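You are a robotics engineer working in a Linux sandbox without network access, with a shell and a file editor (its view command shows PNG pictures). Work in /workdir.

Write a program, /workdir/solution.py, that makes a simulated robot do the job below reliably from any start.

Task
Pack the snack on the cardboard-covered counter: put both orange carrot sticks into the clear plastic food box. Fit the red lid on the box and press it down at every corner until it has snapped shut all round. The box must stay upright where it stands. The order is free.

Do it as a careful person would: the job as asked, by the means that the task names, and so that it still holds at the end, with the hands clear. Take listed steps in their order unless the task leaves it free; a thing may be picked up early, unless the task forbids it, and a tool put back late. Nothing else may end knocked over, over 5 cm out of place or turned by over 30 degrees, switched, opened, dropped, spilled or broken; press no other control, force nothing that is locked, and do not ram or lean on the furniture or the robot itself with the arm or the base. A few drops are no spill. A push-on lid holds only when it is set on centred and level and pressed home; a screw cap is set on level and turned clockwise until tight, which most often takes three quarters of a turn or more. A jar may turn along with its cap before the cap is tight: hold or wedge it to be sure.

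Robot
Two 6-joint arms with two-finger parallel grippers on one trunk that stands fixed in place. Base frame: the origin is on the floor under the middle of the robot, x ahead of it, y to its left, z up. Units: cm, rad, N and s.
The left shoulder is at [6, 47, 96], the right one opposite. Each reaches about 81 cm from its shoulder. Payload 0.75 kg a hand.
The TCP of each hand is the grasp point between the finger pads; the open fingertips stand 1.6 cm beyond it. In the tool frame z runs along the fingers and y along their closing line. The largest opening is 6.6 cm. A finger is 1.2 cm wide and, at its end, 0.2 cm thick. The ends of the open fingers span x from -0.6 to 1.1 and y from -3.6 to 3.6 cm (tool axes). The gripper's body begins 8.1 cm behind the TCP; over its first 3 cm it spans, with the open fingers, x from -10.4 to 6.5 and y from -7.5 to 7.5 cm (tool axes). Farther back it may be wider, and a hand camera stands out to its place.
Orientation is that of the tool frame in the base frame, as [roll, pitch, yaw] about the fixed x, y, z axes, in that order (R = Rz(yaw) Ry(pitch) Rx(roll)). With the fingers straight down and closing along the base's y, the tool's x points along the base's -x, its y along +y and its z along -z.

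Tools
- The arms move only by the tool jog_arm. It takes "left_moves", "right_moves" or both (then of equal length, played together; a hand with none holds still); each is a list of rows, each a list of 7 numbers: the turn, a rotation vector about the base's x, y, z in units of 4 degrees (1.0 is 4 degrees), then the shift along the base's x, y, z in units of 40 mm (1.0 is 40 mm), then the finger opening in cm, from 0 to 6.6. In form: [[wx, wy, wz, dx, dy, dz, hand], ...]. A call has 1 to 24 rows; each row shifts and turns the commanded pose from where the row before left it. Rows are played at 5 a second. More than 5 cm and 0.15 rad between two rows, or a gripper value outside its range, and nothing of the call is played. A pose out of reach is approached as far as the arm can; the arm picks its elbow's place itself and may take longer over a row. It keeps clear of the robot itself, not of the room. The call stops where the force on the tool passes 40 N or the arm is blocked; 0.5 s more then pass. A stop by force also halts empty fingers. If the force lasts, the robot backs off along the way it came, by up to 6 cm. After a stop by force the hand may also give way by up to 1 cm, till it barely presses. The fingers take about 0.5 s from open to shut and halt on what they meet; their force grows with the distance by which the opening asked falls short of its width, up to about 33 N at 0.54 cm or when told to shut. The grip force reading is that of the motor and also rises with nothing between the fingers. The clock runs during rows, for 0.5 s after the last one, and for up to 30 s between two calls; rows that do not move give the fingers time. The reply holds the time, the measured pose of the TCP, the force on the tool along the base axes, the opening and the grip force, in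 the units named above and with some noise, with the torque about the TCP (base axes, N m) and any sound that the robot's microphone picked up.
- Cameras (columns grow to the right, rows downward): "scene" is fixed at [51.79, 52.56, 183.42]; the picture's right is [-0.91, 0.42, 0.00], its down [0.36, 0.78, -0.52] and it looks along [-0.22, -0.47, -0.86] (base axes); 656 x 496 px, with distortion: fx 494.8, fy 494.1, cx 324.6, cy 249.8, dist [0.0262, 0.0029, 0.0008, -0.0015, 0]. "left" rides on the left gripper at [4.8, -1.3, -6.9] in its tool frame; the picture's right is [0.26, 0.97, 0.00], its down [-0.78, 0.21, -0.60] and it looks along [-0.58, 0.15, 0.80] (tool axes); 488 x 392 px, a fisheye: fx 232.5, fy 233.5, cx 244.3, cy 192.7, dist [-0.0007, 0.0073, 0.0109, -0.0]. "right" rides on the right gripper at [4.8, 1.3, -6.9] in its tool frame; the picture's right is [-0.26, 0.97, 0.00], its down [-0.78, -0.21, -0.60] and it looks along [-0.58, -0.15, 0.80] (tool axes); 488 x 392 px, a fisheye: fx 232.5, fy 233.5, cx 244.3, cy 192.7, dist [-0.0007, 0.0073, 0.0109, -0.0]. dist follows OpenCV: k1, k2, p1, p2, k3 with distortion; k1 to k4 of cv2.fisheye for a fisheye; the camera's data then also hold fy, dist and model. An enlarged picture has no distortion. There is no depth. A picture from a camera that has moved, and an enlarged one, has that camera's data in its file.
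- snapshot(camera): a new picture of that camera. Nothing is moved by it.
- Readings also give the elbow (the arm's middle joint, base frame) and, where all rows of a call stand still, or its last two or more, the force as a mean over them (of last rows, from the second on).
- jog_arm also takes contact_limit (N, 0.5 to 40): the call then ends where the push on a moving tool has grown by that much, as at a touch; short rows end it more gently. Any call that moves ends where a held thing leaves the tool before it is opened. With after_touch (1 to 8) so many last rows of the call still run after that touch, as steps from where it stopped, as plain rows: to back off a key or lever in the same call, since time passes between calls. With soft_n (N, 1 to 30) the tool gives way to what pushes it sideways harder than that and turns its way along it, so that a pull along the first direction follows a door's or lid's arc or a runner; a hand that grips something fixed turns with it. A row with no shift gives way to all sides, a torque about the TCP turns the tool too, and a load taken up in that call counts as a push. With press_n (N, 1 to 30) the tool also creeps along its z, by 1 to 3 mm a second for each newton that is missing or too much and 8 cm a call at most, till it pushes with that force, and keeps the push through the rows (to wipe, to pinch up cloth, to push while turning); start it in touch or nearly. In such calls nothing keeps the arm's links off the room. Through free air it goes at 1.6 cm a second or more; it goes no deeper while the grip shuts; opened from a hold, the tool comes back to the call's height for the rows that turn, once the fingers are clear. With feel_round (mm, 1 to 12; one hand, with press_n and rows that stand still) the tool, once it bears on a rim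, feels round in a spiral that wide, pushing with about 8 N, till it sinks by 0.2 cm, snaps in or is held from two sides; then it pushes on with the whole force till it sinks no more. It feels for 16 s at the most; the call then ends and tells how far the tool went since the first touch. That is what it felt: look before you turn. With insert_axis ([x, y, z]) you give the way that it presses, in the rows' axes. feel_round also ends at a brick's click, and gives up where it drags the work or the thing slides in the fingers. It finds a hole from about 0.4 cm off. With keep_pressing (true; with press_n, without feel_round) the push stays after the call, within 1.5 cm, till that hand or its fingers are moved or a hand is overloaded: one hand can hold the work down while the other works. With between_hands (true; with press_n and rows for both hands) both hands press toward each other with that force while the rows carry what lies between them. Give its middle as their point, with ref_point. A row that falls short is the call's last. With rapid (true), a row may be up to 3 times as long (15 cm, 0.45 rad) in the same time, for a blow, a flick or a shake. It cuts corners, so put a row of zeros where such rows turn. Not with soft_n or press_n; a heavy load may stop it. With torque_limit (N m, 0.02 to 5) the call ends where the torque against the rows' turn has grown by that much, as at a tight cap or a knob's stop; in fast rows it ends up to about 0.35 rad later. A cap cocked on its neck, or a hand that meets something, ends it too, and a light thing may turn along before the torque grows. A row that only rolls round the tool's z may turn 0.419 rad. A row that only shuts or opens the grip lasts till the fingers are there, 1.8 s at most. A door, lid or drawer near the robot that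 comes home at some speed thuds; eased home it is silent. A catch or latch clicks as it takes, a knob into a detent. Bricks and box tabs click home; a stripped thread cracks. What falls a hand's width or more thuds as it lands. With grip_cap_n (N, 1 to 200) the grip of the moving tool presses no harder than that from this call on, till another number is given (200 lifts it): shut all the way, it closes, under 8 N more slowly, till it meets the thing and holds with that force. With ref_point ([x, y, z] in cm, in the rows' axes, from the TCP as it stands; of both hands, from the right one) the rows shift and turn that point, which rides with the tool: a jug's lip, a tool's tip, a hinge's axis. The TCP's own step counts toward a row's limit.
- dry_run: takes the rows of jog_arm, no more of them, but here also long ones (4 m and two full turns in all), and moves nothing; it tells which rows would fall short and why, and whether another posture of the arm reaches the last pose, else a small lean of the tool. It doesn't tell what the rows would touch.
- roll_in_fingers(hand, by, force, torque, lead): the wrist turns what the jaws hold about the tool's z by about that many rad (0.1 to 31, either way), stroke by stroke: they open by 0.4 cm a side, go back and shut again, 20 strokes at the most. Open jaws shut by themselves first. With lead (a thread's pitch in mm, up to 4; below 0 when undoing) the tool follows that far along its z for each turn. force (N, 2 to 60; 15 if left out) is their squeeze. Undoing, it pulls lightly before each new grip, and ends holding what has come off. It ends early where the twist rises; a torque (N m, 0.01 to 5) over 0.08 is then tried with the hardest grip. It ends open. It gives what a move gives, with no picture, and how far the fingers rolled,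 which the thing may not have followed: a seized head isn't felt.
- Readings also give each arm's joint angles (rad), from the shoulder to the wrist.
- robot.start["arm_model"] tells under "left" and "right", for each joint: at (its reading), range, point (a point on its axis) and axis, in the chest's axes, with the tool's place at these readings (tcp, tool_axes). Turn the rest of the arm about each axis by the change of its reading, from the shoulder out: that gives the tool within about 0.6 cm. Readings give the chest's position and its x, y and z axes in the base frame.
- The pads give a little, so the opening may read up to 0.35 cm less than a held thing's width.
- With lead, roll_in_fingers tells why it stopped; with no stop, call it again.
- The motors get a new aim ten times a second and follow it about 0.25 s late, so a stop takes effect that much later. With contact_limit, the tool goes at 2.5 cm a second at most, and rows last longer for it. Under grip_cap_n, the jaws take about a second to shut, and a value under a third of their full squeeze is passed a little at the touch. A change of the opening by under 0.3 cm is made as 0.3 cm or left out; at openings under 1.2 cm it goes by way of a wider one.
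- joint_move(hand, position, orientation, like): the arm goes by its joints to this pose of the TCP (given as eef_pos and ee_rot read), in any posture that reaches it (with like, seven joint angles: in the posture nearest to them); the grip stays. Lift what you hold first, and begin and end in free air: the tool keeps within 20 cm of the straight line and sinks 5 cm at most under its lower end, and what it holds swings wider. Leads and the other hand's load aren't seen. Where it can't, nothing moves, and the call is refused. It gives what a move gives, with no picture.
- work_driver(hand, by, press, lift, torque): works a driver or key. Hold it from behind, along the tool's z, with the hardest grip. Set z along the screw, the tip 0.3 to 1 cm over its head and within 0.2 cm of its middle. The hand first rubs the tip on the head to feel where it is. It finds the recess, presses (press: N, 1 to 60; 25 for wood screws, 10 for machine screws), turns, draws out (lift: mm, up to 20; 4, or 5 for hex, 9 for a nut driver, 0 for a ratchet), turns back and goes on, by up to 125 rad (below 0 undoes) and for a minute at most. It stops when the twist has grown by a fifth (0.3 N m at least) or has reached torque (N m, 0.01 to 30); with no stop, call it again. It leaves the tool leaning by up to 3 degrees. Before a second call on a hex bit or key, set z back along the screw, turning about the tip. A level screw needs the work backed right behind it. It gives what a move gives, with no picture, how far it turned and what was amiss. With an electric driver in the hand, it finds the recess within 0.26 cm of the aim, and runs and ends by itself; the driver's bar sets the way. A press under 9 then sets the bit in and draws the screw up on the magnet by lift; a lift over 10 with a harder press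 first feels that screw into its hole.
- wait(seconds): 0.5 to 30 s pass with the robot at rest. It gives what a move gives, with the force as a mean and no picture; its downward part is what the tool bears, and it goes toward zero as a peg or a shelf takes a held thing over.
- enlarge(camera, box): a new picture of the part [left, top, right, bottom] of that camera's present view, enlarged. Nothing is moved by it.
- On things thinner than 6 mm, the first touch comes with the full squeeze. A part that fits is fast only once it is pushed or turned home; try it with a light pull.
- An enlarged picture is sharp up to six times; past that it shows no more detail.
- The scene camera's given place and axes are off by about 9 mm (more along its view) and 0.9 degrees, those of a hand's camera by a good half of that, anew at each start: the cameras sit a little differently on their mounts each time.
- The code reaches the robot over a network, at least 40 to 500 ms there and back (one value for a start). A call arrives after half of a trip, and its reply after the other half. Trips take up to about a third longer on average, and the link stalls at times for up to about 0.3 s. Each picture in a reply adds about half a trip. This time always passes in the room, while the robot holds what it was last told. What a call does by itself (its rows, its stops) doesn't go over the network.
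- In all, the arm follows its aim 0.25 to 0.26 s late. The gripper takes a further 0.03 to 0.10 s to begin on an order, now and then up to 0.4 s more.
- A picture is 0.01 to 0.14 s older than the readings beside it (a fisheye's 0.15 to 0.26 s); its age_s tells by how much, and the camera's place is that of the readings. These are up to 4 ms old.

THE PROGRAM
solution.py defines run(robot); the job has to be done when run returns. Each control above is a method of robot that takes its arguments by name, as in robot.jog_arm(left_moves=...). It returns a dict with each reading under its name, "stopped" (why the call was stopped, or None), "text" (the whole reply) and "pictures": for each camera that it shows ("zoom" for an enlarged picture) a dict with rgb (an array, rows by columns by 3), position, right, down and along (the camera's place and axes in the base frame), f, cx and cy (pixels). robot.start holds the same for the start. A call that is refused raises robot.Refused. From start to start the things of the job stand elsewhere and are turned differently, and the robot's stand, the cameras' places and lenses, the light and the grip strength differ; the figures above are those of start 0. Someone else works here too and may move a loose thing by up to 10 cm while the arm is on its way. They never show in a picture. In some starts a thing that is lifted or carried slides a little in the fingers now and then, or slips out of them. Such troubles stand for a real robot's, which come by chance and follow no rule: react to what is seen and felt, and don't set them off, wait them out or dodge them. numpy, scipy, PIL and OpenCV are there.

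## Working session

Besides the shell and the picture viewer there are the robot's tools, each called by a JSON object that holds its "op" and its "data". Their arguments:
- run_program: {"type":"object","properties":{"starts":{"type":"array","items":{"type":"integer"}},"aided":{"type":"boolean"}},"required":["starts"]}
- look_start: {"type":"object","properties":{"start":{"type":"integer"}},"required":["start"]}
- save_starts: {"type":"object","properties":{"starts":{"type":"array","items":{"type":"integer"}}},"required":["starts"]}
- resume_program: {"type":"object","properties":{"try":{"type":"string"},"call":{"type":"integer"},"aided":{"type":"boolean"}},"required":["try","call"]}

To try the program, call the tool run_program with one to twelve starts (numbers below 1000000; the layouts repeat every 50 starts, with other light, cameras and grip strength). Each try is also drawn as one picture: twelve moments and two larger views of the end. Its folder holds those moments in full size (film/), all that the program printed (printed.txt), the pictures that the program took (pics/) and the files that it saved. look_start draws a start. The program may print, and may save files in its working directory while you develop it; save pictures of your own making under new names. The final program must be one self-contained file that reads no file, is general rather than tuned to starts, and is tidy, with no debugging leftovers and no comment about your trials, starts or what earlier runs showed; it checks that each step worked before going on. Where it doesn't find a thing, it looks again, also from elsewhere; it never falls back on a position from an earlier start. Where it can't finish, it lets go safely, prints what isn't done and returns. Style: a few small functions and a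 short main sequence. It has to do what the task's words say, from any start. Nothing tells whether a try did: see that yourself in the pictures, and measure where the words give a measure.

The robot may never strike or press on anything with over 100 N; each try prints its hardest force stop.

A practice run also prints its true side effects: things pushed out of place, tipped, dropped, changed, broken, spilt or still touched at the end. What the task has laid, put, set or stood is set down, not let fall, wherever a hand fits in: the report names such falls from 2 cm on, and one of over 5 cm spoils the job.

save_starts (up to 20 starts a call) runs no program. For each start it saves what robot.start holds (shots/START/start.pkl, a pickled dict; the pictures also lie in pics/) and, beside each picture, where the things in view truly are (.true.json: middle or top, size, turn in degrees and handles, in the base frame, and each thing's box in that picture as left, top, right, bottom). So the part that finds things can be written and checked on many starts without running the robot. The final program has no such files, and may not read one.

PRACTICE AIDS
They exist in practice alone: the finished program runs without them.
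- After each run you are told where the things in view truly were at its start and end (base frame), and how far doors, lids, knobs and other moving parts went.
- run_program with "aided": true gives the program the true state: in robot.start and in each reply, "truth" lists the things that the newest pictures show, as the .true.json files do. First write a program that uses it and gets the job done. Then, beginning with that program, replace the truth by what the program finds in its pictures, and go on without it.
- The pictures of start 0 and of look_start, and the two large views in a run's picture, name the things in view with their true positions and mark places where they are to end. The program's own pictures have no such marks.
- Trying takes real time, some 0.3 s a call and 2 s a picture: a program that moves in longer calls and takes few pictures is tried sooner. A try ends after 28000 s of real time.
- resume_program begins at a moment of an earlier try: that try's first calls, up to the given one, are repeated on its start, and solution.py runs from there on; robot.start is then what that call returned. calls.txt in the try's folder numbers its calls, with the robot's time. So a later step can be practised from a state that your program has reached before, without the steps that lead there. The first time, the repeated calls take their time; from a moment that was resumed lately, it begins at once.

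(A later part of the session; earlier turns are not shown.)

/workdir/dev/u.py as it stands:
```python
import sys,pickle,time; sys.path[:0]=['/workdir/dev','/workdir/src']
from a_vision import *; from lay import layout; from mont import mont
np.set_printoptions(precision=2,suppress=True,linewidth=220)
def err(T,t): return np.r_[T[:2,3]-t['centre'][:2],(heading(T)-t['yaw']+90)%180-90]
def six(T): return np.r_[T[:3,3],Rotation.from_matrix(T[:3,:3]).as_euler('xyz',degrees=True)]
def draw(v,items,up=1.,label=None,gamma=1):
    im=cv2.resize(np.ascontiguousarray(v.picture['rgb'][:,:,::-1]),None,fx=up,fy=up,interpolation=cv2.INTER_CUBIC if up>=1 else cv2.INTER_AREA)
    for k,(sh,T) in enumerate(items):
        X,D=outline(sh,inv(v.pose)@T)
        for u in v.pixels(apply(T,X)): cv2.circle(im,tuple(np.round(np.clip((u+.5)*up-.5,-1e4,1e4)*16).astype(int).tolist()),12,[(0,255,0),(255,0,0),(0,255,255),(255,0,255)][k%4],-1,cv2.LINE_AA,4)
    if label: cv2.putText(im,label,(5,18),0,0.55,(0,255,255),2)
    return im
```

{"op": "run_program", "data": {"starts": [104,106,108,110,112,114,116,119,122,124], "aided": true}}

```text
start 104: the program ran to its end; ended at 422 s after 228 calls; force stops 0; side effects: none; picture: runs/042_start104/film.png
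truly, at the start (base frame, cm): carrot stick middle [53.6, 32.0, 92.0], turned 76.0 degrees; food box middle [41.0, 0.3, 94.5], turned 151.0 degrees; carrot stick middle [34.8, 20.3, 92.0], turned -178.0 degrees; countertop sample middle [43.0, -63.5, 94.5], turned -90.0 degrees; countertop sample middle [43.0, -63.6, 92.5], turned -92.0 degrees; lid middle [36.0, -22.0, 93.3], turned -90.0 degrees; countertop sample middle [43.1, -76.1, 94.5], turned -90.0 degrees; countertop sample middle [43.1, -76.2, 92.5], turned -87.0 degrees; quartz offcut middle [67.0, -54.0, 92.5], turned -87.0 degrees
truly, at the end (base frame, cm): carrot stick middle [41.7, 0.9, 92.5], turned 150.0 degrees; food box middle [41.9, -0.2, 94.5], turned 150.0 degrees; carrot stick middle [41.4, -0.8, 92.4], turned 150.0 degrees; countertop sample middle [43.0, -63.5, 94.5], turned -90.0 degrees; countertop sample middle [43.0, -63.6, 92.5], turned -92.0 degrees; countertop sample middle [43.1, -76.1, 94.5], turned -90.0 degrees; countertop sample middle [43.1, -76.2, 92.5], turned -87.0 degrees
truly, parts that move: outer left hinge screw slides from 0 (shut) to 12 (open) mm: 0 at the start, 0 to 0 on the way, 0 at the end; inner left hinge screw slides from 0 (shut) to 12 (open) mm: 0 at the start, 0 to 0 on the way, 0 at the end; cordless driver trigger slides from 0 (shut) to 8 (open) mm: -0 at the start, -0 to -0 on the way, -0 at the end; outer right hinge screw slides from 0 (shut) to 12 (open) mm: 0 at the start, 0 to 0 on the way, 0 at the end; driver bit turns from 0 (shut) to 360 (open) degrees: -0 at the start, -0 to -0 on the way, -0 at the end; right door hinge slides from 0 (shut) to 8 (open) mm: -0 at the start, -0 to -0 on the way, -0 at the end; inner right hinge screw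 slides from 0 (shut) to 12 (open) mm: 0 at the start, 0 to 0 on the way, 0 at the end; driver direction switch turns from 0 (shut) to 50 (open) degrees: 0 at the start, 0 to 0 on the way, 0 at the end
! sticks seen 0.00 0 23.6
! sticks seen 1.05 1 115.9
! sticks seen 2.12 2 195.8
! rubbed [ 0.74 -0.96  1.13 -0.1  -0.37 -0.61] true [-0.14  0.04  0.9 ] -1 tilt 0 [(41.5, -0.7, 94.5, 150.0, 0)]
! end 228 421.4

start 106: the program ran to its end; ended at 642 s after 370 calls; force stops 0; side effects: none; picture: runs/042_start106/film.png
truly, at the start (base frame, cm): carrot stick middle [27.0, 29.1, 92.0], turned 86.0 degrees; food box middle [41.2, 7.4, 94.5], turned 105.0 degrees; carrot stick middle [31.9, 39.5, 92.0], turned 66.0 degrees; countertop sample middle [38.0, -58.5, 94.5], turned -90.0 degrees; countertop sample middle [38.0, -58.6, 92.5], turned -92.0 degrees; inner right hinge screw middle [54.7, 28.4, 94.6], slid to 0.0 (shut 0.0, open 1.2); countertop sample middle [38.1, -71.1, 94.5], turned -90.0 degrees; outer right hinge screw middle [54.7, 23.6, 94.6], slid to 0.0 (shut 0.0, open 1.2); countertop sample middle [38.1, -71.2, 92.5], turned -87.0 degrees; right door hinge middle [56.8, 26.0, 93.8], slid to -0.0 (shut 0.0, open 0.8); battery pack middle [51.9, 11.0, 94.1], turned -90.0 degrees; lid middle [31.0, -17.0, 93.3], turned -90.0 degrees; quartz offcut middle [62.0, -49.0, 92.5], turned -87.0 degrees; left door hinge middle [56.8, 52.0, 93.8], slid to -0.0 (shut 0.0, open 0.8); hinged cabinet door middle [64.0, 39.0, 92.4], turned -90.0 degrees; countertop sample middle [38.1, -83.3, 94.5], turned -92.0 degrees
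truly, at the end (base frame, cm): carrot stick middle [40.4, 7.6, 93.5], turned 112.0 degrees; food box middle [40.5, 7.4, 94.5], turned 113.0 degrees; carrot stick middle [40.0, 7.4, 92.4], turned -68.0 degrees; countertop sample middle [38.0, -58.5, 94.5], turned -90.0 degrees; countertop sample middle [38.0, -58.6, 92.5], turned -92.0 degrees; countertop sample middle [38.1, -71.1, 94.5], turned -90.0 degrees; countertop sample middle [38.1, -71.2, 92.5], turned -87.0 degrees; inner right hinge screw middle [54.7, 28.4, 94.6], slid to 0.0 (shut 0.0, open 1.2)
truly, parts that move: inner right hinge screw slides from 0 (shut) to 12 (open) mm: 0 at the start, 0 to 0 on the way, 0 at the end; outer right hinge screw slides from 0 (shut) to 12 (open) mm: 0 at the start, 0 to 0 on the way, 0 at the end; right door hinge slides from 0 (shut) to 8 (open) mm: -0 at the start, -0 to -0 on the way, -0 at the end; left door hinge slides from 0 (shut) to 8 (open) mm: -0 at the start, -0 to -0 on the way, -0 at the end; cordless driver trigger slides from 0 (shut) to 8 (open) mm: -0 at the start, -0 to -0 on the way, -0 at the end; driver bit turns from 0 (shut) to 360 (open) degrees: -0 at the start, -0 to -0 on the way, -0 at the end; inner left hinge screw slides from 0 (shut) to 12 (open) mm: 0 at the start, 0 to 0 on the way, 0 at the end; outer left hinge screw slides from 0 (shut) to 12 (open) mm: 0 at the start, 0 to 0 on the way, 0 at the end
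! sticks seen 0.00 0 22.2
! the carrot stick is not held properly 33 62.2
! sticks seen 0.00 0 82.5
! sticks seen 1.01 1 164.8
! the carrot stick is not held properly 108 196.2
! sticks seen 1.03 1 214.7
! the carrot stick is not held properly 133 240.7
! sticks seen 1.03 1 259.1
! sticks seen 1.69 2 316.6
! the lid has caught on the box 240 416.1
! the lid is no longer where it was 315 543.4
! the lid is no longer where it was 326 561.8
! the lid is no longer where it was 335 577.6
! the lid is no longer where it was 345 594.6
! the lid is no longer where it was 353 608.9
! the lid is no longer where it was 361 623.3
! the lid is no longer where it was 369 638.0
! Not done: the carrot sticks are in the box, but the lid is not shut.
! end 370 642.1

start 108: the program ran to its end; ended at 308 s after 200 calls; force stops 0; side effects: none; picture: runs/042_start108/film.png
truly, at the start (base frame, cm): carrot stick middle [43.1, 30.5, 92.0], turned -96.0 degrees; food box middle [37.7, 1.9, 94.5], turned -136.0 degrees; carrot stick middle [26.9, 31.1, 92.0], turned 132.0 degrees; countertop sample middle [38.0, -58.5, 94.5], turned -90.0 degrees; countertop sample middle [38.0, -58.6, 92.5], turned -92.0 degrees; countertop sample middle [38.1, -71.1, 94.5], turned -90.0 degrees; battery pack middle [51.9, 11.0, 94.1], turned -90.0 degrees; countertop sample middle [38.1, -71.2, 92.5], turned -87.0 degrees; outer right hinge screw middle [54.7, 23.6, 94.6], slid to 0.0 (shut 0.0, open 1.2); inner right hinge screw middle [54.7, 28.4, 94.6], slid to 0.0 (shut 0.0, open 1.2); right door hinge middle [56.8, 26.0, 93.8], slid to -0.0 (shut 0.0, open 0.8); lid middle [31.0, -17.0, 93.3], turned -90.0 degrees; quartz offcut middle [62.0, -49.0, 92.5],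 turned -87.0 degrees; countertop sample middle [38.1, -83.3, 94.5], turned -92.0 degrees; cordless driver trigger middle [63.1, 8.2, 94.1], slid to -0.0 (shut 0.0, open 0.8); cordless driver middle [62.2, 9.3, 94.1], turned -90.0 degrees
truly, at the end (base frame, cm): carrot stick middle [38.9, 1.1, 92.5], turned -136.0 degrees; food box middle [38.8, 1.3, 94.5], turned -136.0 degrees; carrot stick middle [40.0, 0.2, 92.4], turned 43.0 degrees; countertop sample middle [38.0, -58.5, 94.5], turned -90.0 degrees; countertop sample middle [38.0, -58.6, 92.5], turned -92.0 degrees; countertop sample middle [38.1, -71.1, 94.5], turned -90.0 degrees; countertop sample middle [38.1, -71.2, 92.5], turned -87.0 degrees; inner left hinge screw middle [54.7, 49.6, 94.6], slid to 0.0 (shut 0.0, open 1.2); left door hinge middle [56.8, 52.0, 93.8], slid to -0.0 (shut 0.0, open 0.8); inner right hinge screw middle [54.7, 28.4, 94.6], slid to 0.0 (shut 0.0, open 1.2)
truly, parts that move: outer right hinge screw slides from 0 (shut) to 12 (open) mm: 0 at the start, 0 to 0 on the way, 0 at the end; inner right hinge screw slides from 0 (shut) to 12 (open) mm: 0 at the start, 0 to 0 on the way, 0 at the end; right door hinge slides from 0 (shut) to 8 (open) mm: -0 at the start, -0 to -0 on the way, -0 at the end; cordless driver trigger slides from 0 (shut) to 8 (open) mm: -0 at the start, -0 to -0 on the way, -0 at the end; inner left hinge screw slides from 0 (shut) to 12 (open) mm: 0 at the start, 0 to 0 on the way, 0 at the end; left door hinge slides from 0 (shut) to 8 (open) mm: -0 at the start, -0 to -0 on the way, -0 at the end; driver bit turns from 0 (shut) to 360 (open) degrees: -0 at the start, -0 to -0 on the way, -0 at the end; driver direction switch turns from 0 (shut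) to 50 (open) degrees: 0 at the start, 0 to 0 on the way, 0 at the end
! sticks seen 0.00 0 19.8
! sticks seen 1.03 1 87.3
! sticks seen 1.99 2 156.2
! rubbed [ 0.33 -0.96  0.93  0.29 -0.05  1.59] true [-0.   0.   0.9] 0 tilt 0 [(38.6, 1.6, 94.5, -135.0, 0)]
! end 200 307.6

start 110: the program ran to its end; ended at 462 s after 227 calls; force stops 0; side effects: none; picture: runs/042_start110/film.png
truly, at the start (base frame, cm): carrot stick middle [50.4, 14.7, 92.0], turned -33.0 degrees; food box middle [40.8, -3.8, 94.5], turned -88.0 degrees; carrot stick middle [32.7, 19.2, 92.0], turned -138.0 degrees; lid middle [36.0, -27.0, 93.3], turned -90.0 degrees; battery pack middle [56.9, 1.0, 94.1], turned -90.0 degrees; marked template strip middle [60.0, 73.0, 91.6], turned -90.0 degrees
truly, at the end (base frame, cm): carrot stick middle [40.0, -2.5, 92.4], turned -95.0 degrees; food box middle [39.6, -3.1, 94.5], turned -90.0 degrees; carrot stick middle [39.6, -3.2, 93.5], turned -92.0 degrees; countertop sample middle [43.0, -68.5, 94.5], turned -90.0 degrees; countertop sample middle [43.0, -68.6, 92.5], turned -92.0 degrees
truly, parts that move: outer right hinge screw slides from 0 (shut) to 12 (open) mm: 0 at the start, 0 to 0 on the way, 0 at the end; cordless driver trigger slides from 0 (shut) to 8 (open) mm: -0 at the start, -0 to -0 on the way, -0 at the end; inner right hinge screw slides from 0 (shut) to 12 (open) mm: 0 at the start, 0 to 0 on the way, 0 at the end; right door hinge slides from 0 (shut) to 8 (open) mm: -0 at the start, -0 to -0 on the way, -0 at the end; driver bit turns from 0 (shut) to 360 (open) degrees: -0 at the start, -0 to -0 on the way, -0 at the end; left door hinge slides from 0 (shut) to 8 (open)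 mm: -0 at the start, -0 to -0 on the way, -0 at the end; inner left hinge screw slides from 0 (shut) to 12 (open) mm: 0 at the start, 0 to 0 on the way, 0 at the end; outer left hinge screw slides from 0 (shut) to 12 (open) mm: 0 at the start, 0 to 0 on the way, 0 at the end
! sticks seen 0.00 0 23.3
! sticks seen 0.96 1 130.0
! the right camera does not find the carrot stick
! sticks seen 1.21 2 250.0
! rubbed [-0.47 -0.96  0.88 -0.52  0.32  0.18] true [-0.1 -0.1  0.9] 0 tilt 0 [(39.5, -3.3, 94.5, -89.0, 0)]
! end 227 462.0

start 112: the program ran to its end; ended at 427 s after 218 calls; force stops 0; side effects: none; picture: runs/042_start112/film.png
truly, at the start (base frame, cm): carrot stick middle [28.5, 23.4, 92.0], turned 20.0 degrees; food box middle [35.2, 5.0, 94.5], turned 26.0 degrees; carrot stick middle [43.0, 33.7, 92.0], turned 159.0 degrees; countertop sample middle [38.0, -58.5, 94.5], turned -90.0 degrees; countertop sample middle [38.0, -58.6, 92.5], turned -92.0 degrees; countertop sample middle [38.1, -71.1, 94.5], turned -90.0 degrees; battery pack middle [51.9, 11.0, 94.1], turned -90.0 degrees; outer right hinge screw middle [54.7, 23.6, 94.6], slid to 0.0 (shut 0.0, open 1.2); countertop sample middle [38.1, -71.2, 92.5], turned -87.0 degrees; inner right hinge screw middle [54.7, 28.4, 94.6], slid to 0.0 (shut 0.0, open 1.2); right door hinge middle [56.8, 26.0, 93.8], slid to -0.0 (shut 0.0, open 0.8); lid middle [31.0, -17.0, 93.3], turned -90.0 degrees; quartz offcut middle [62.0, -49.0, 92.5], turned -87.0 degrees; countertop sample middle [38.1, -83.3, 94.5], turned -92.0 degrees; cordless driver trigger middle [63.1, 8.2, 94.1], slid to -0.0 (shut 0.0, open 0.8); countertop sample middle [38.0, -83.2, 92.5], turned -90.0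 degrees
truly, at the end (base frame, cm): carrot stick middle [36.5, 4.8, 93.5], turned 27.0 degrees; food box middle [36.0, 4.3, 94.5], turned 27.0 degrees; carrot stick middle [36.1, 4.6, 92.4], turned -153.0 degrees; countertop sample middle [38.0, -58.5, 94.5], turned -90.0 degrees; countertop sample middle [38.0, -58.6, 92.5], turned -92.0 degrees; countertop sample middle [38.1, -71.1, 94.5], turned -90.0 degrees; countertop sample middle [38.1, -71.2, 92.5], turned -87.0 degrees; inner left hinge screw middle [54.7, 49.6, 94.6], slid to 0.0 (shut 0.0, open 1.2); left door hinge middle [56.8, 52.0, 93.8], slid to -0.0 (shut 0.0, open 0.8); inner right hinge screw middle [54.7, 28.4, 94.6], slid to 0.0 (shut 0.0, open 1.2)
truly, parts that move: outer right hinge screw slides from 0 (shut) to 12 (open) mm: 0 at the start, 0 to 0 on the way, 0 at the end; inner right hinge screw slides from 0 (shut) to 12 (open) mm: 0 at the start, 0 to 0 on the way, 0 at the end; right door hinge slides from 0 (shut) to 8 (open) mm: -0 at the start, -0 to -0 on the way, -0 at the end; cordless driver trigger slides from 0 (shut) to 8 (open) mm: -0 at the start, -0 to -0 on the way, -0 at the end; inner left hinge screw slides from 0 (shut) to 12 (open) mm: 0 at the start, 0 to 0 on the way, 0 at the end; left door hinge slides from 0 (shut) to 8 (open) mm: -0 at the start, -0 to -0 on the way, -0 at the end; driver bit turns from 0 (shut) to 360 (open) degrees: -0 at the start, -0 to -0 on the way, -0 at the end; outer left hinge screw slides from 0 (shut) to 12 (open) mm: 0 at the start, 0 to 0 on the way, 0 at the end
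! sticks seen 0.00 0 23.6
! sticks seen 1.06 1 101.5
! sticks seen 1.45 2 174.6
! the left camera does not find the box 100 203.9
! the left camera does not find the box 112 241.3
! end 218 426.4

start 114: the program ran to its end; ended at 553 s after 267 calls; force stops 4, the hardest at 43 N; side effects: none; picture: runs/042_start114/film.png
truly, at the start (base frame, cm): carrot stick middle [45.1, 25.3, 92.0], turned -71.0 degrees; food box middle [35.4, 0.8, 94.5], turned -156.0 degrees; carrot stick middle [36.4, 17.3, 92.0], turned 171.0 degrees; countertop sample middle [38.0, -58.5, 94.5], turned -90.0 degrees; countertop sample middle [38.0, -58.6, 92.5], turned -92.0 degrees; battery pack middle [51.9, 11.0, 94.1], turned -90.0 degrees; countertop sample middle [38.1, -71.1, 94.5], turned -90.0 degrees; countertop sample middle [38.1, -71.2, 92.5], turned -87.0 degrees; right door hinge middle [56.8, 26.0, 93.8], slid to -0.0 (shut 0.0, open 0.8); lid middle [31.0, -17.0, 93.3], turned -90.0 degrees; quartz offcut middle [62.0, -49.0, 92.5], turned -87.0 degrees; cordless driver trigger middle [63.1, 8.2, 94.1], slid to -0.0 (shut 0.0, open 0.8); cordless driver middle [62.2, 9.3, 94.1], turned -90.0 degrees; countertop sample middle [38.1, -83.3, 94.5], turned -92.0 degrees; countertop sample middle [38.0, -83.2, 92.5], turned -90.0 degrees
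truly, at the end (base frame, cm): carrot stick middle [35.7, 1.0, 92.5], turned 24.0 degrees; food box middle [35.2, 1.3, 94.5], turned -156.0 degrees; carrot stick middle [35.8, 1.2, 93.6], turned -157.0 degrees; countertop sample middle [38.0, -58.5, 94.5], turned -90.0 degrees; countertop sample middle [38.0, -58.6, 92.5], turned -92.0 degrees; countertop sample middle [38.1, -71.1, 94.5], turned -90.0 degrees; countertop sample middle [38.1, -71.2, 92.5], turned -87.0 degrees; lid middle [31.0, -17.0, 93.3], turned -90.0 degrees; left door hinge middle [56.8, 52.0, 93.8], slid to -0.0 (shut 0.0, open 0.8); inner right hinge screw middle [54.7, 28.4, 94.6], slid to 0.0 (shut 0.0, open 1.2)
truly, parts that move: right door hinge slides from 0 (shut) to 8 (open) mm: -0 at the start, -0 to -0 on the way, -0 at the end; cordless driver trigger slides from 0 (shut) to 8 (open) mm: -0 at the start, -0 to -0 on the way, -0 at the end; left door hinge slides from 0 (shut) to 8 (open) mm: -0 at the start, -0 to -0 on the way, -0 at the end; driver bit turns from 0 (shut) to 360 (open) degrees: -0 at the start, -0 to -0 on the way, -0 at the end; driver direction switch turns from 0 (shut) to 50 (open) degrees: 0 at the start, 0 to 0 on the way, 0 at the end; outer right hinge screw slides from 0 (shut) to 12 (open) mm: 0 at the start, 0 to 0 on the way, 0 at the end; inner right hinge screw slides from 0 (shut) to 12 (open) mm: 0 at the start, 0 to 0 on the way, 0 at the end; inner left hinge screw slides from 0 (shut) to 12 (open) mm: 0 at the start, 0 to 0 on the way, 0 at the end
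! sticks seen 0.00 0 21.6
! sticks seen 0.81 1 102.0
! sticks seen 1.08 2 166.9
! the right arm was stopped: stopped in row 3 (right hand): the force on the tool passed its limit at 43 N (the readings are from after the stop); the commanded pose is now the measured one 121 213.7
! the lid is no longer where it was 150 267.9
! the right arm was stopped: stopped in row 4 (right hand): the force on the tool passed its limit at 40 N (the readings are from after the stop); the commanded pose is now the measured one
! the right arm was stopped: stopped in row 3 (right hand): the force on the tool passed its limit at 40 N (the readings are from after the stop); the commanded pose is now the measured one 178 324.6
! the left camera does not find the box 192 358.6
! the lid is no longer where it was 215 407.3
! the right arm was stopped: stopped in row 5 (right hand): the force on the tool passed its limit at 40 N (the readings are from after the stop); the commanded pose is now the measured one 239 463.9
! the left camera does not find the box 253 501.7
! the left camera does not find the box 265 538.8
! Not done: the carrot sticks are in the box, but the lid is not shut.
! end 267 553.2

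start 116: the program ran to its end; ended at 442 s after 240 calls; force stops 1, the hardest at 40 N; side effects: none; picture: runs/042_start116/film.png
truly, at the start (base frame, cm): carrot stick middle [41.3, 4.7, 92.0], turned -65.0 degrees; food box middle [33.5, -7.8, 94.5], turned -168.0 degrees; carrot stick middle [35.6, 29.6, 92.0], turned 42.0 degrees; lid middle [31.0, -27.0, 93.3], turned -90.0 degrees; battery pack middle [51.9, 1.0, 94.1], turned -90.0 degrees; outer right hinge screw middle [54.7, 13.6, 94.6], slid to 0.0 (shut 0.0, open 1.2); right door hinge middle [56.8, 16.0, 93.8], slid to -0.0 (shut 0.0, open 0.8); cordless driver trigger middle [63.1, -1.8, 94.1], slid to -0.0 (shut 0.0, open 0.8)
truly, at the end (base frame, cm): carrot stick middle [32.1, -8.6, 92.5], turned 15.0 degrees; food box middle [33.0, -8.3, 94.5], turned -165.0 degrees; carrot stick middle [33.2, -10.9, 92.4], turned -168.0 degrees; countertop sample middle [38.0, -68.5, 94.5], turned -90.0 degrees; countertop sample middle [38.0, -68.6, 92.5], turned -92.0 degrees; left door hinge middle [56.8, 42.0, 93.8], slid to -0.0 (shut 0.0, open 0.8); lid middle [33.0, -8.4, 97.6], turned -166.0 degrees; countertop sample middle [38.1, -81.1, 94.5], turned -90.0 degrees
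truly, parts that move: outer right hinge screw slides from 0 (shut) to 12 (open) mm: 0 at the start, 0 to 0 on the way, 0 at the end; right door hinge slides from 0 (shut) to 8 (open) mm: -0 at the start, -0 to -0 on the way, -0 at the end; cordless driver trigger slides from 0 (shut) to 8 (open) mm: -0 at the start, -0 to -0 on the way, -0 at the end; outer left hinge screw slides from 0 (shut) to 12 (open) mm: 0 at the start, 0 to 0 on the way, 0 at the end; left door hinge slides from 0 (shut) to 8 (open) mm: -0 at the start, -0 to -0 on the way, -0 at the end; driver bit turns from 0 (shut) to 360 (open) degrees: -0 at the start, -0 to -0 on the way, -0 at the end; inner right hinge screw slides from 0 (shut) to 12 (open) mm: 0 at the start, 0 to 0 on the way, 0 at the end; inner left hinge screw slides from 0 (shut) to 12 (open) mm: 0 at the start, 0 to 0 on the way, 0 at the end
! sticks seen 0.00 0 25.3
! sticks seen 0.76 1 134.3
! the left arm was stopped: stopped in row 2 (left hand): the force on the tool passed its limit at 40 N (the readings are from after the stop); the commanded pose is now the measured one
! sticks seen 1.46 2 236.9
! rubbed [ 0.35 -0.71  1.47 -8.55  0.65  0.43] true [ 0.05 -0.22  1.4 ] 0 tilt 9 [(32.7, -8.2, 94.5, -166.0, 0)]
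! rubbed [ 0.11 -1.48  1.31 -2.31 -2.    0.53] true [ 0.1  -0.02  1.2 ] 0 tilt 4 [(32.7, -8.7, 94.5, -166.0, 0)]
! rubbed [ 0.37 -1.62  0.95  0.52  0.7   0.55] true [-0.   0.   0.9] -1 tilt 0 [(32.8, -8.7, 94.5, -165.0, 0)]
! end 240 441.5

start 119: the program ran to its end; ended at 333 s after 213 calls; force stops 0; side effects: none; picture: runs/042_start119/film.png
truly, at the start (base frame, cm): carrot stick middle [37.7, 16.8, 92.0], turned -178.0 degrees; food box middle [38.7, 1.9, 94.5], turned 14.0 degrees; carrot stick middle [33.2, 34.9, 92.0], turned 64.0 degrees; countertop sample middle [38.0, -58.5, 94.5], turned -90.0 degrees; countertop sample middle [38.0, -58.6, 92.5], turned -92.0 degrees; battery pack middle [51.9, 11.0, 94.1], turned -90.0 degrees; countertop sample middle [38.1, -71.1, 94.5], turned -90.0 degrees; outer right hinge screw middle [54.7, 23.6, 94.6], slid to 0.0 (shut 0.0, open 1.2); countertop sample middle [38.1, -71.2, 92.5], turned -87.0 degrees; inner right hinge screw middle [54.7, 28.4, 94.6], slid to 0.0 (shut 0.0, open 1.2); right door hinge middle [56.8, 26.0, 93.8], slid to -0.0 (shut 0.0, open 0.8); lid middle [31.0, -17.0, 93.3], turned -90.0 degrees; quartz offcut middle [62.0, -49.0, 92.5], turned -87.0 degrees; cordless driver trigger middle [63.1, 8.2, 94.1], slid to -0.0 (shut 0.0, open 0.8); cordless driver middle [62.2, 9.3, 94.1], turned -90.0 degrees; countertop sample middle [38.1, -83.3, 94.5], turned -92.0 degrees
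truly, at the end (base frame, cm): carrot stick middle [38.8, 2.6, 92.5], turned -170.0 degrees; food box middle [39.0, 3.9, 94.5], turned 14.0 degrees; carrot stick middle [38.5, 2.6, 93.6], turned 10.0 degrees; countertop sample middle [38.0, -58.5, 94.5], turned -90.0 degrees; countertop sample middle [38.0, -58.6, 92.5], turned -92.0 degrees; countertop sample middle [38.1, -71.1, 94.5], turned -90.0 degrees; countertop sample middle [38.1, -71.2, 92.5], turned -87.0 degrees; left door hinge middle [56.8, 52.0, 93.8], slid to -0.0 (shut 0.0, open 0.8); inner right hinge screw middle [54.7, 28.4, 94.6], slid to 0.0 (shut 0.0, open 1.2)
truly, parts that move: outer right hinge screw slides from 0 (shut) to 12 (open) mm: 0 at the start, 0 to 0 on the way, 0 at the end; inner right hinge screw slides from 0 (shut) to 12 (open) mm: 0 at the start, 0 to 0 on the way, 0 at the end; right door hinge slides from 0 (shut) to 8 (open) mm: -0 at the start, -0 to -0 on the way, -0 at the end; cordless driver trigger slides from 0 (shut) to 8 (open) mm: -0 at the start, -0 to -0 on the way, -0 at the end; left door hinge slides from 0 (shut) to 8 (open) mm: -0 at the start, -0 to -0 on the way, -0 at the end; driver bit turns from 0 (shut) to 360 (open) degrees: -0 at the start, -0 to -0 on the way, -0 at the end; inner left hinge screw slides from 0 (shut) to 12 (open) mm: 0 at the start, 0 to 0 on the way, 0 at the end; suction lifter pump slides from 0 (shut) to 12 (open) mm: -0 at the start, -0 to -0 on the way, -0 at the end
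! sticks seen 0.00 0 19.9
! sticks seen 1.13 1 89.5
! sticks seen 1.46 2 159.6
! end 213 332.8

start 122: the program ran to its end; ended at 385 s after 183 calls; force stops 0; side effects: none; picture: runs/042_start122/film.png
truly, at the start (base frame, cm): carrot stick middle [54.7, 32.1, 92.0], turned 29.0 degrees; food box middle [43.9, -2.2, 94.5], turned 45.0 degrees; carrot stick middle [51.0, 10.6, 92.0], turned -20.0 degrees; lid middle [41.0, -22.0, 93.3], turned -90.0 degrees; battery pack middle [61.9, 6.0, 94.1], turned -90.0 degrees; outer right hinge screw middle [64.7, 18.6, 94.6], slid to 0.0 (shut 0.0, open 1.2); inner right hinge screw middle [64.7, 23.4, 94.6], slid to 0.0 (shut 0.0, open 1.2); right door hinge middle [66.8, 21.0, 93.8], slid to -0.0 (shut 0.0, open 0.8)
truly, at the end (base frame, cm): carrot stick middle [45.0, -3.4, 92.4], turned 47.0 degrees; food box middle [44.1, -1.6, 94.5], turned 48.0 degrees; carrot stick middle [51.0, 10.6, 92.0], turned -20.0 degrees; countertop sample middle [48.0, -63.5, 94.5], turned -90.0 degrees; lid middle [41.0, -22.0, 93.3], turned -90.0 degrees; countertop sample middle [47.9, -63.6, 92.5], turned -93.0 degrees
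truly, parts that move: outer right hinge screw slides from 0 (shut) to 12 (open) mm: 0 at the start, 0 to 0 on the way, 0 at the end; inner right hinge screw slides from 0 (shut) to 12 (open) mm: 0 at the start, 0 to 0 on the way, 0 at the end; right door hinge slides from 0 (shut) to 8 (open) mm: -0 at the start, -0 to -0 on the way, -0 at the end; cordless driver trigger slides from 0 (shut) to 8 (open) mm: -0 at the start, -0 to -0 on the way, -0 at the end; driver bit turns from 0 (shut) to 360 (open) degrees: -0 at the start, -0 to -0 on the way, -0 at the end; driver direction switch turns from 0 (shut) to 50 (open) degrees: 0 at the start, 0 to 0 on the way, 0 at the end; left door hinge slides from 0 (shut) to 8 (open) mm: -0 at the start, -0 to -0 on the way, -0 at the end; inner left hinge screw slides from 0 (shut) to 12 (open) mm: 0 at the start, 0 to 0 on the way, 0 at the end
! sticks seen 0.00 0 23.8
! the left camera does not find the carrot stick
! the carrot stick is no longer where it was 23 55.9
! sticks seen 0.00 0 70.7
! the carrot stick is no longer where it was 41 96.3
! sticks seen 0.00 0 110.8
! the carrot stick is no longer where it was 59 140.2
! sticks seen 0.00 0 155.1
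! the carrot stick is no longer where it was 77 180.2
! sticks seen 0.00 0 194.5
! the carrot stick is no longer where it was 95 220.4
! sticks seen 0.00 0 234.7
! the carrot stick is no longer where it was 113 258.0
! sticks seen 0.00 0 272.0
! the carrot stick is no longer where it was 131 294.6
! sticks seen 0.00 0 308.2
! Not done: the carrot sticks are not both in the box, and the lid is not on.
! end 183 385.3

start 124: the program ran to its end; ended at 317 s after 203 calls; force stops 0; side effects: none; picture: runs/042_start124/film.png
truly, at the start (base frame, cm): carrot stick middle [35.0, 24.3, 92.0], turned -121.0 degrees; food box middle [33.1, 7.5, 94.5], turned -32.0 degrees; carrot stick middle [27.5, 21.9, 92.0], turned 86.0 degrees; countertop sample middle [38.0, -58.5, 94.5], turned -90.0 degrees; countertop sample middle [38.0, -58.6, 92.5], turned -92.0 degrees; countertop sample middle [38.1, -71.1, 94.5], turned -90.0 degrees; battery pack middle [51.9, 11.0, 94.1], turned -90.0 degrees; outer right hinge screw middle [54.7, 23.6, 94.6], slid to 0.0 (shut 0.0, open 1.2); countertop sample middle [38.1, -71.2, 92.5], turned -87.0 degrees; inner right hinge screw middle [54.7, 28.4, 94.6], slid to 0.0 (shut 0.0, open 1.2); right door hinge middle [56.8, 26.0, 93.8], slid to -0.0 (shut 0.0, open 0.8); lid middle [31.0, -17.0, 93.3], turned -90.0 degrees; quartz offcut middle [62.0, -49.0, 92.5], turned -87.0 degrees; countertop sample middle [38.1, -83.3, 94.5], turned -92.0 degrees; cordless driver trigger middle [63.1, 8.2, 94.1], slid to -0.0 (shut 0.0, open 0.8); cordless driver middle [62.2, 9.3, 94.1], turned -90.0 degrees
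truly, at the end (base frame, cm): carrot stick middle [33.3, 5.9, 92.4], turned -34.0 degrees; food box middle [33.2, 6.0, 94.5], turned -34.0 degrees; carrot stick middle [33.6, 6.0, 93.5], turned 146.0 degrees; countertop sample middle [38.0, -58.5, 94.5], turned -90.0 degrees; countertop sample middle [38.0, -58.6, 92.5], turned -92.0 degrees; countertop sample middle [38.1, -71.1, 94.5], turned -90.0 degrees; countertop sample middle [38.1, -71.2, 92.5], turned -87.0 degrees; inner right hinge screw middle [54.7, 28.4, 94.6], slid to 0.0 (shut 0.0, open 1.2)
truly, parts that move: outer right hinge screw slides from 0 (shut) to 12 (open) mm: 0 at the start, 0 to 0 on the way, 0 at the end; inner right hinge screw slides from 0 (shut) to 12 (open) mm: 0 at the start, 0 to 0 on the way, 0 at the end; right door hinge slides from 0 (shut) to 8 (open) mm: -0 at the start, -0 to -0 on the way, -0 at the end; cordless driver trigger slides from 0 (shut) to 8 (open) mm: -0 at the start, -0 to -0 on the way, -0 at the end; left door hinge slides from 0 (shut) to 8 (open) mm: -0 at the start, -0 to -0 on the way, -0 at the end; inner left hinge screw slides from 0 (shut) to 12 (open) mm: 0 at the start, 0 to 0 on the way, 0 at the end; outer left hinge screw slides from 0 (shut) to 12 (open) mm: 0 at the start, 0 to 0 on the way, 0 at the end; driver bit turns from 0 (shut) to 360 (open) degrees: -0 at the start, -0 to -0 on the way, -0 at the end
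! sticks seen 0.00 0 19.1
! sticks seen 0.87 1 90.0
! sticks seen 1.10 2 152.8
! rubbed [-0.04 -1.23  1.17  0.3   0.11 -2.78] true [0.08 0.06 0.9 ] 0 tilt 0 [(32.8, 6.4, 94.5, -34.0, 0)]
! end 203 316.5
```

```bash
cd /workdir; grep -v "sight box" runs/042_start122/out.txt | cut -c1-230 | head -40; cat dev/ff.py dev/fits.py
```

```text
find box [44.28 -0.13 96.6   0.    0.   44.16] right 3 5.7
  found [43.94 -2.26 97.25  0.    0.   42.64] [(43.9, -2.2, 94.5, 45.0, 0)] skew [-0.61  0.02 -0.  ]
! sticks seen 0.00 0 23.8
find carrot stick [ 51.83  13.06  92.57   0.     0.   159.81] left 10 27.4
    sight carrot stick [47.55  0.66 93.91  0.04  2.43 73.81] m 0.26
    sight carrot stick [ 50.58  11.08  92.75   0.1    1.26 157.2 ] m 0.23
    sight carrot stick [ 45.97  12.97  92.61   0.08   0.14 159.7 ] m 0.04
    sight carrot stick [ 55.7    9.31  92.01   0.18  -0.33 160.39] m 0.04
! the left camera does not find the carrot stick
find carrot stick [55.42 33.98 91.7   0.    0.   28.66] left 16 41.3
    sight carrot stick [54.08 32.34 93.09  0.4   0.39 28.64] m 0.44
    sight carrot stick [62.38 27.45 90.17 -3.19 -1.55 90.48] m 0.17
    sight carrot stick [58.54 34.73 92.73  0.14 -0.37 29.92] m 0.10
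    sight carrot stick [50.65 30.54 93.42  0.27 -1.2  29.36] m 0.08
  found [54.08 32.34 93.09  0.    0.   28.64] [(54.7, 32.1, 92.0, 29.0, 0), (51.0, 10.6, 92.0, -20.0, 0)] skew [-1.38  0.06 -0.01]
  stick plan 6.4 [ -4.    -2.44  -7.47   0.99  -1.98   1.    -3.66  13.11 -21.46] -0.08429256123893736
  stick plan 7.4 [ -2.29   1.74 -22.21  -0.3   -1.92   0.62   4.06   8.16  20.09] -0.16504887034881532
  stick plan 8.8 [  1.66  -4.12  17.89   0.37  -1.84   0.7    2.5   -4.81 -17.47] -0.1710069208903814
  stick plan 10.4 [-3.55  2.9  -1.47  0.15 -1.97  0.68  3.56  8.97 19.97] -0.2352235429872383
  close carrot stick [54.91 30.12 92.88  0.06  0.21 23.63] 0.30 [(54.7, 32.1, 92.0, 29.0, 0), (51.0, 10.6, 92.0, -20.0, 0)]
! the carrot stick is no longer where it was 23 55.9
find box [44.26 -1.73 97.08 -0.    0.   44.27] right 25 60.3
  found [44.01 -2.31 97.27  0.    0.   42.65] [(43.9, -2.2, 94.5, 45.0, 0)] skew [-0.82 -0.01 -0.  ]
! sticks seen 0.00 0 70.7
find carrot stick [54.08 32.34 93.09  0.    0.   28.64] left 31 74.0
    sight carrot stick [54.01 32.31 93.24  0.94  0.62 28.57] m 0.48
    sight carrot stick [62.3  25.21 90.27 -4.53 -0.78 90.22] m 0.21
    sight carrot stick [58.49 34.71 92.78  0.21 -0.33 29.97] m 0.11
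  found [54.01 32.31 93.24  0.    0.   28.57] [(54.7, 32.1, 92.0, 29.0, 0), (51.0, 10.6, 92.0, -20.0, 0)] skew [-1.38  0.16 -0.01]
  stick plan 6.3 [ -4.    -2.44  -7.45   0.99  -1.98   1.    -3.66  13.11 -21.43] -0.08307173624351649
  stick plan 7.3 [ -2.29   1.74 -22.28  -0.3   -1.92   0.62   4.08   8.17  20.03] -0.1619770510197216
  stick plan 8.6 [  1.67  -4.12  17.91   0.36  -1.84   0.7    2.49  -4.82 -17.41] -0.16818023970040252
  stick plan 10.3 [-3.55  2.9  -1.48  0.16 -1.97  0.68  3.57  8.95 19.94] -0.2339898292681771
  close carrot stick [54.93 29.79 93.15 -0.15  0.08 26.02] 0.30 [(54.7, 32.1, 92.0, 29.0, 0), (51.0, 10.6, 92.0, -20.0, 0)]
! the carrot stick is no longer where it was 41 96.3
find box [44.25 -1.72 97.09  0.   -0.   44.43] right 43 100.5
  found [44.03 -2.31 97.29  0.    0.   42.64] [(43.9, -2.2, 94.5, 45.0, 0)] skew [-0.69 -0.11 -0.  ]
! sticks seen 0.00 0 110.8
find carrot stick [54.01 32.31 93.24  0.    0.   28.57] left 49 114.2
    sight carrot stick [54.18 32.36 92.86  0.53  0.63 28.5 ] m 0.41
from fits import *
ims=[]
for a in sys.argv[2:]:
    run,ns=a.split(':'); F=[e for e in load(run) if e[0]=='fit']
    for n in ns.split(','):
        e=F[int(n)]; v=views(e)[0]; ims.append(draw(v,[(SH[e[1]],e[3][0])],440/v.picture['rgb'].shape[1],f'{run[-7:]} {n} n{e[2]["n"]} q{e[3][1]:.2f}'))
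c=int(sys.argv[1]); h=max(i.shape[0] for i in ims); M=np.zeros((h*((len(ims)+c-1)//c),440*c,3),np.uint8)
for k,i in enumerate(ims): M[k//c*h:k//c*h+i.shape[0],k%c*440:k%c*440+i.shape[1]]=i
cv2.imwrite('/workdir/v/a.png',M)
from u import *
SH={'red':LID,'pale':BOX,'orange':CARROT,'dark':FINGERS}
def load(run): return pickle.load(open(f'/workdir/runs/{run}/log.pkl','rb'))
def views(e):
    out=[]
    for p,T in zip(e[2]['pictures'],e[2]['poses']):
        v=View(p); v.pose=T.copy(); out.append(v)
    return out
if __name__=='__main__':
    L=load(sys.argv[1]); F=[e for e in L if e[0]=='fit']
    ns=[int(a) for a in sys.argv[2].split(',')] if len(sys.argv)>2 else None
    if ns is None:
        for i,e in enumerate(F): print(i,e[1],e[2]['n'],six(e[3][0]),'%.2f'%e[3][1],e[2]['reach'])
    else:
        ims=[]
        for i in ns:
            e=F[i]
            for v in views(e):
                up=float(sys.argv[3]) if len(sys.argv)>3 else 1.3
                ims.append(draw(v,[(SH[e[1]],e[3][0])],up*488/v.picture['rgb'].shape[1],f'{i} n{e[2]["n"]} q{e[3][1]:.2f}'))
        mont(ims,int(sys.argv[4]) if len(sys.argv)>4 else 2,'/workdir/v/a.png') if False else None
        h=max(i.shape[0] for i in ims); w=max(i.shape[1] for i in ims); c=int(sys.argv[4]) if len(sys.argv)>4 else 2
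        M=np.zeros((h*((len(ims)+c-1)//c),w*c,3),np.uint8)
        for k,i in enumerate(ims): M[k//c*h:k//c*h+i.shape[0],k%c*w:k%c*w+i.shape[1]]=i
        cv2.imwrite('/workdir/v/a.png',M)
```

```bash
cd /workdir/dev; python3 fits.py 042_start122 | grep -n orange | head -22; cat u.py
```

```text
21:20 orange 10 [55.42 33.98 91.7  -4.82  0.23 28.66] 0.79 1.2
22:21 orange 10 [ 51.83  13.06  92.57  -1.01   0.99 159.81] 1.00 1.2
23:22 orange 10 [59.64 36.48 92.8  -0.57 -0.   30.38] 0.54 1.2
24:23 orange 10 [52.41 32.27 91.2  -3.93  0.19 28.75] 0.53 1.2
35:34 orange 16 [ 50.58  11.08  92.75   0.1    1.26 157.2 ] 0.35 1.2
36:35 orange 16 [47.55  0.66 93.91  0.04  2.43 73.81] 0.61 1.2
37:36 orange 16 [ 55.7    9.31  92.01   0.18  -0.33 160.39] 0.14 1.2
38:37 orange 16 [ 45.97  12.97  92.61   0.08   0.14 159.7 ] 0.15 1.2
39:38 orange 19 [54.08 32.34 93.09  0.4   0.39 28.64] 0.55 1.2
40:39 orange 19 [58.54 34.73 92.73  0.14 -0.37 29.92] 0.30 1.2
41:40 orange 19 [50.65 30.54 93.42  0.27 -1.2  29.36] 0.25 1.2
42:41 orange 19 [62.38 27.45 90.17 -3.19 -1.55 90.48] 0.62 1.2
43:42 orange 23 [54.91 30.12 92.88  0.06  0.21 23.63] 0.30 3
64:63 orange 37 [54.01 32.31 93.24  0.94  0.62 28.57] 0.60 1.2
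65:64 orange 37 [58.49 34.71 92.78  0.21 -0.33 29.97] 0.30 1.2
66:65 orange 37 [51.71 31.2  93.97  0.22 -1.55 29.24] 0.36 1.2
67:66 orange 37 [62.3  25.21 90.27 -4.53 -0.78 90.22] 0.77 1.2
68:67 orange 41 [54.93 29.79 93.15 -0.15  0.08 26.02] 0.30 3
89:88 orange 55 [54.18 32.36 92.86  0.53  0.63 28.5 ] 0.53 1.2
90:89 orange 55 [58.43 34.69 92.67  0.14 -0.4  30.05] 0.26 1.2
91:90 orange 55 [51.99 31.46 94.15  0.13 -1.82 29.37] 0.37 1.2
92:91 orange 55 [62.22 25.22 90.35 -4.28 -0.69 90.02] 0.75 1.2
import sys,pickle,time; sys.path[:0]=['/workdir/dev','/workdir/src']
from a_vision import *; from lay import layout; from mont import mont
np.set_printoptions(precision=2,suppress=True,linewidth=220)
def err(T,t): return np.r_[T[:2,3]-t['centre'][:2],(heading(T)-t['yaw']+90)%180-90]
def six(T): return np.r_[T[:3,3],Rotation.from_matrix(T[:3,:3]).as_euler('xyz',degrees=True)]
def draw(v,items,up=1.,label=None,gamma=1):
    im=cv2.resize(np.ascontiguousarray(v.picture['rgb'][:,:,::-1]),None,fx=up,fy=up,interpolation=cv2.INTER_CUBIC if up>=1 else cv2.INTER_AREA)
    for k,(sh,T) in enumerate(items):
        X,D=outline(sh,inv(v.pose)@T)
        for u in v.pixels(apply(T,X)): cv2.circle(im,tuple(np.round(np.clip((u+.5)*up-.5,-1e4,1e4)*16).astype(int).tolist()),12,[(0,255,0),(255,0,0),(0,255,255),(255,0,255)][k%4],-1,cv2.LINE_AA,4)
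    if label: cv2.putText(im,label,(5,18),0,0.55,(0,255,255),2)
    return im
```

```bash
cd /workdir/dev; python3 ff.py 3 042_start122:21,34,38,42,67,88
```

```text
(no output)
```

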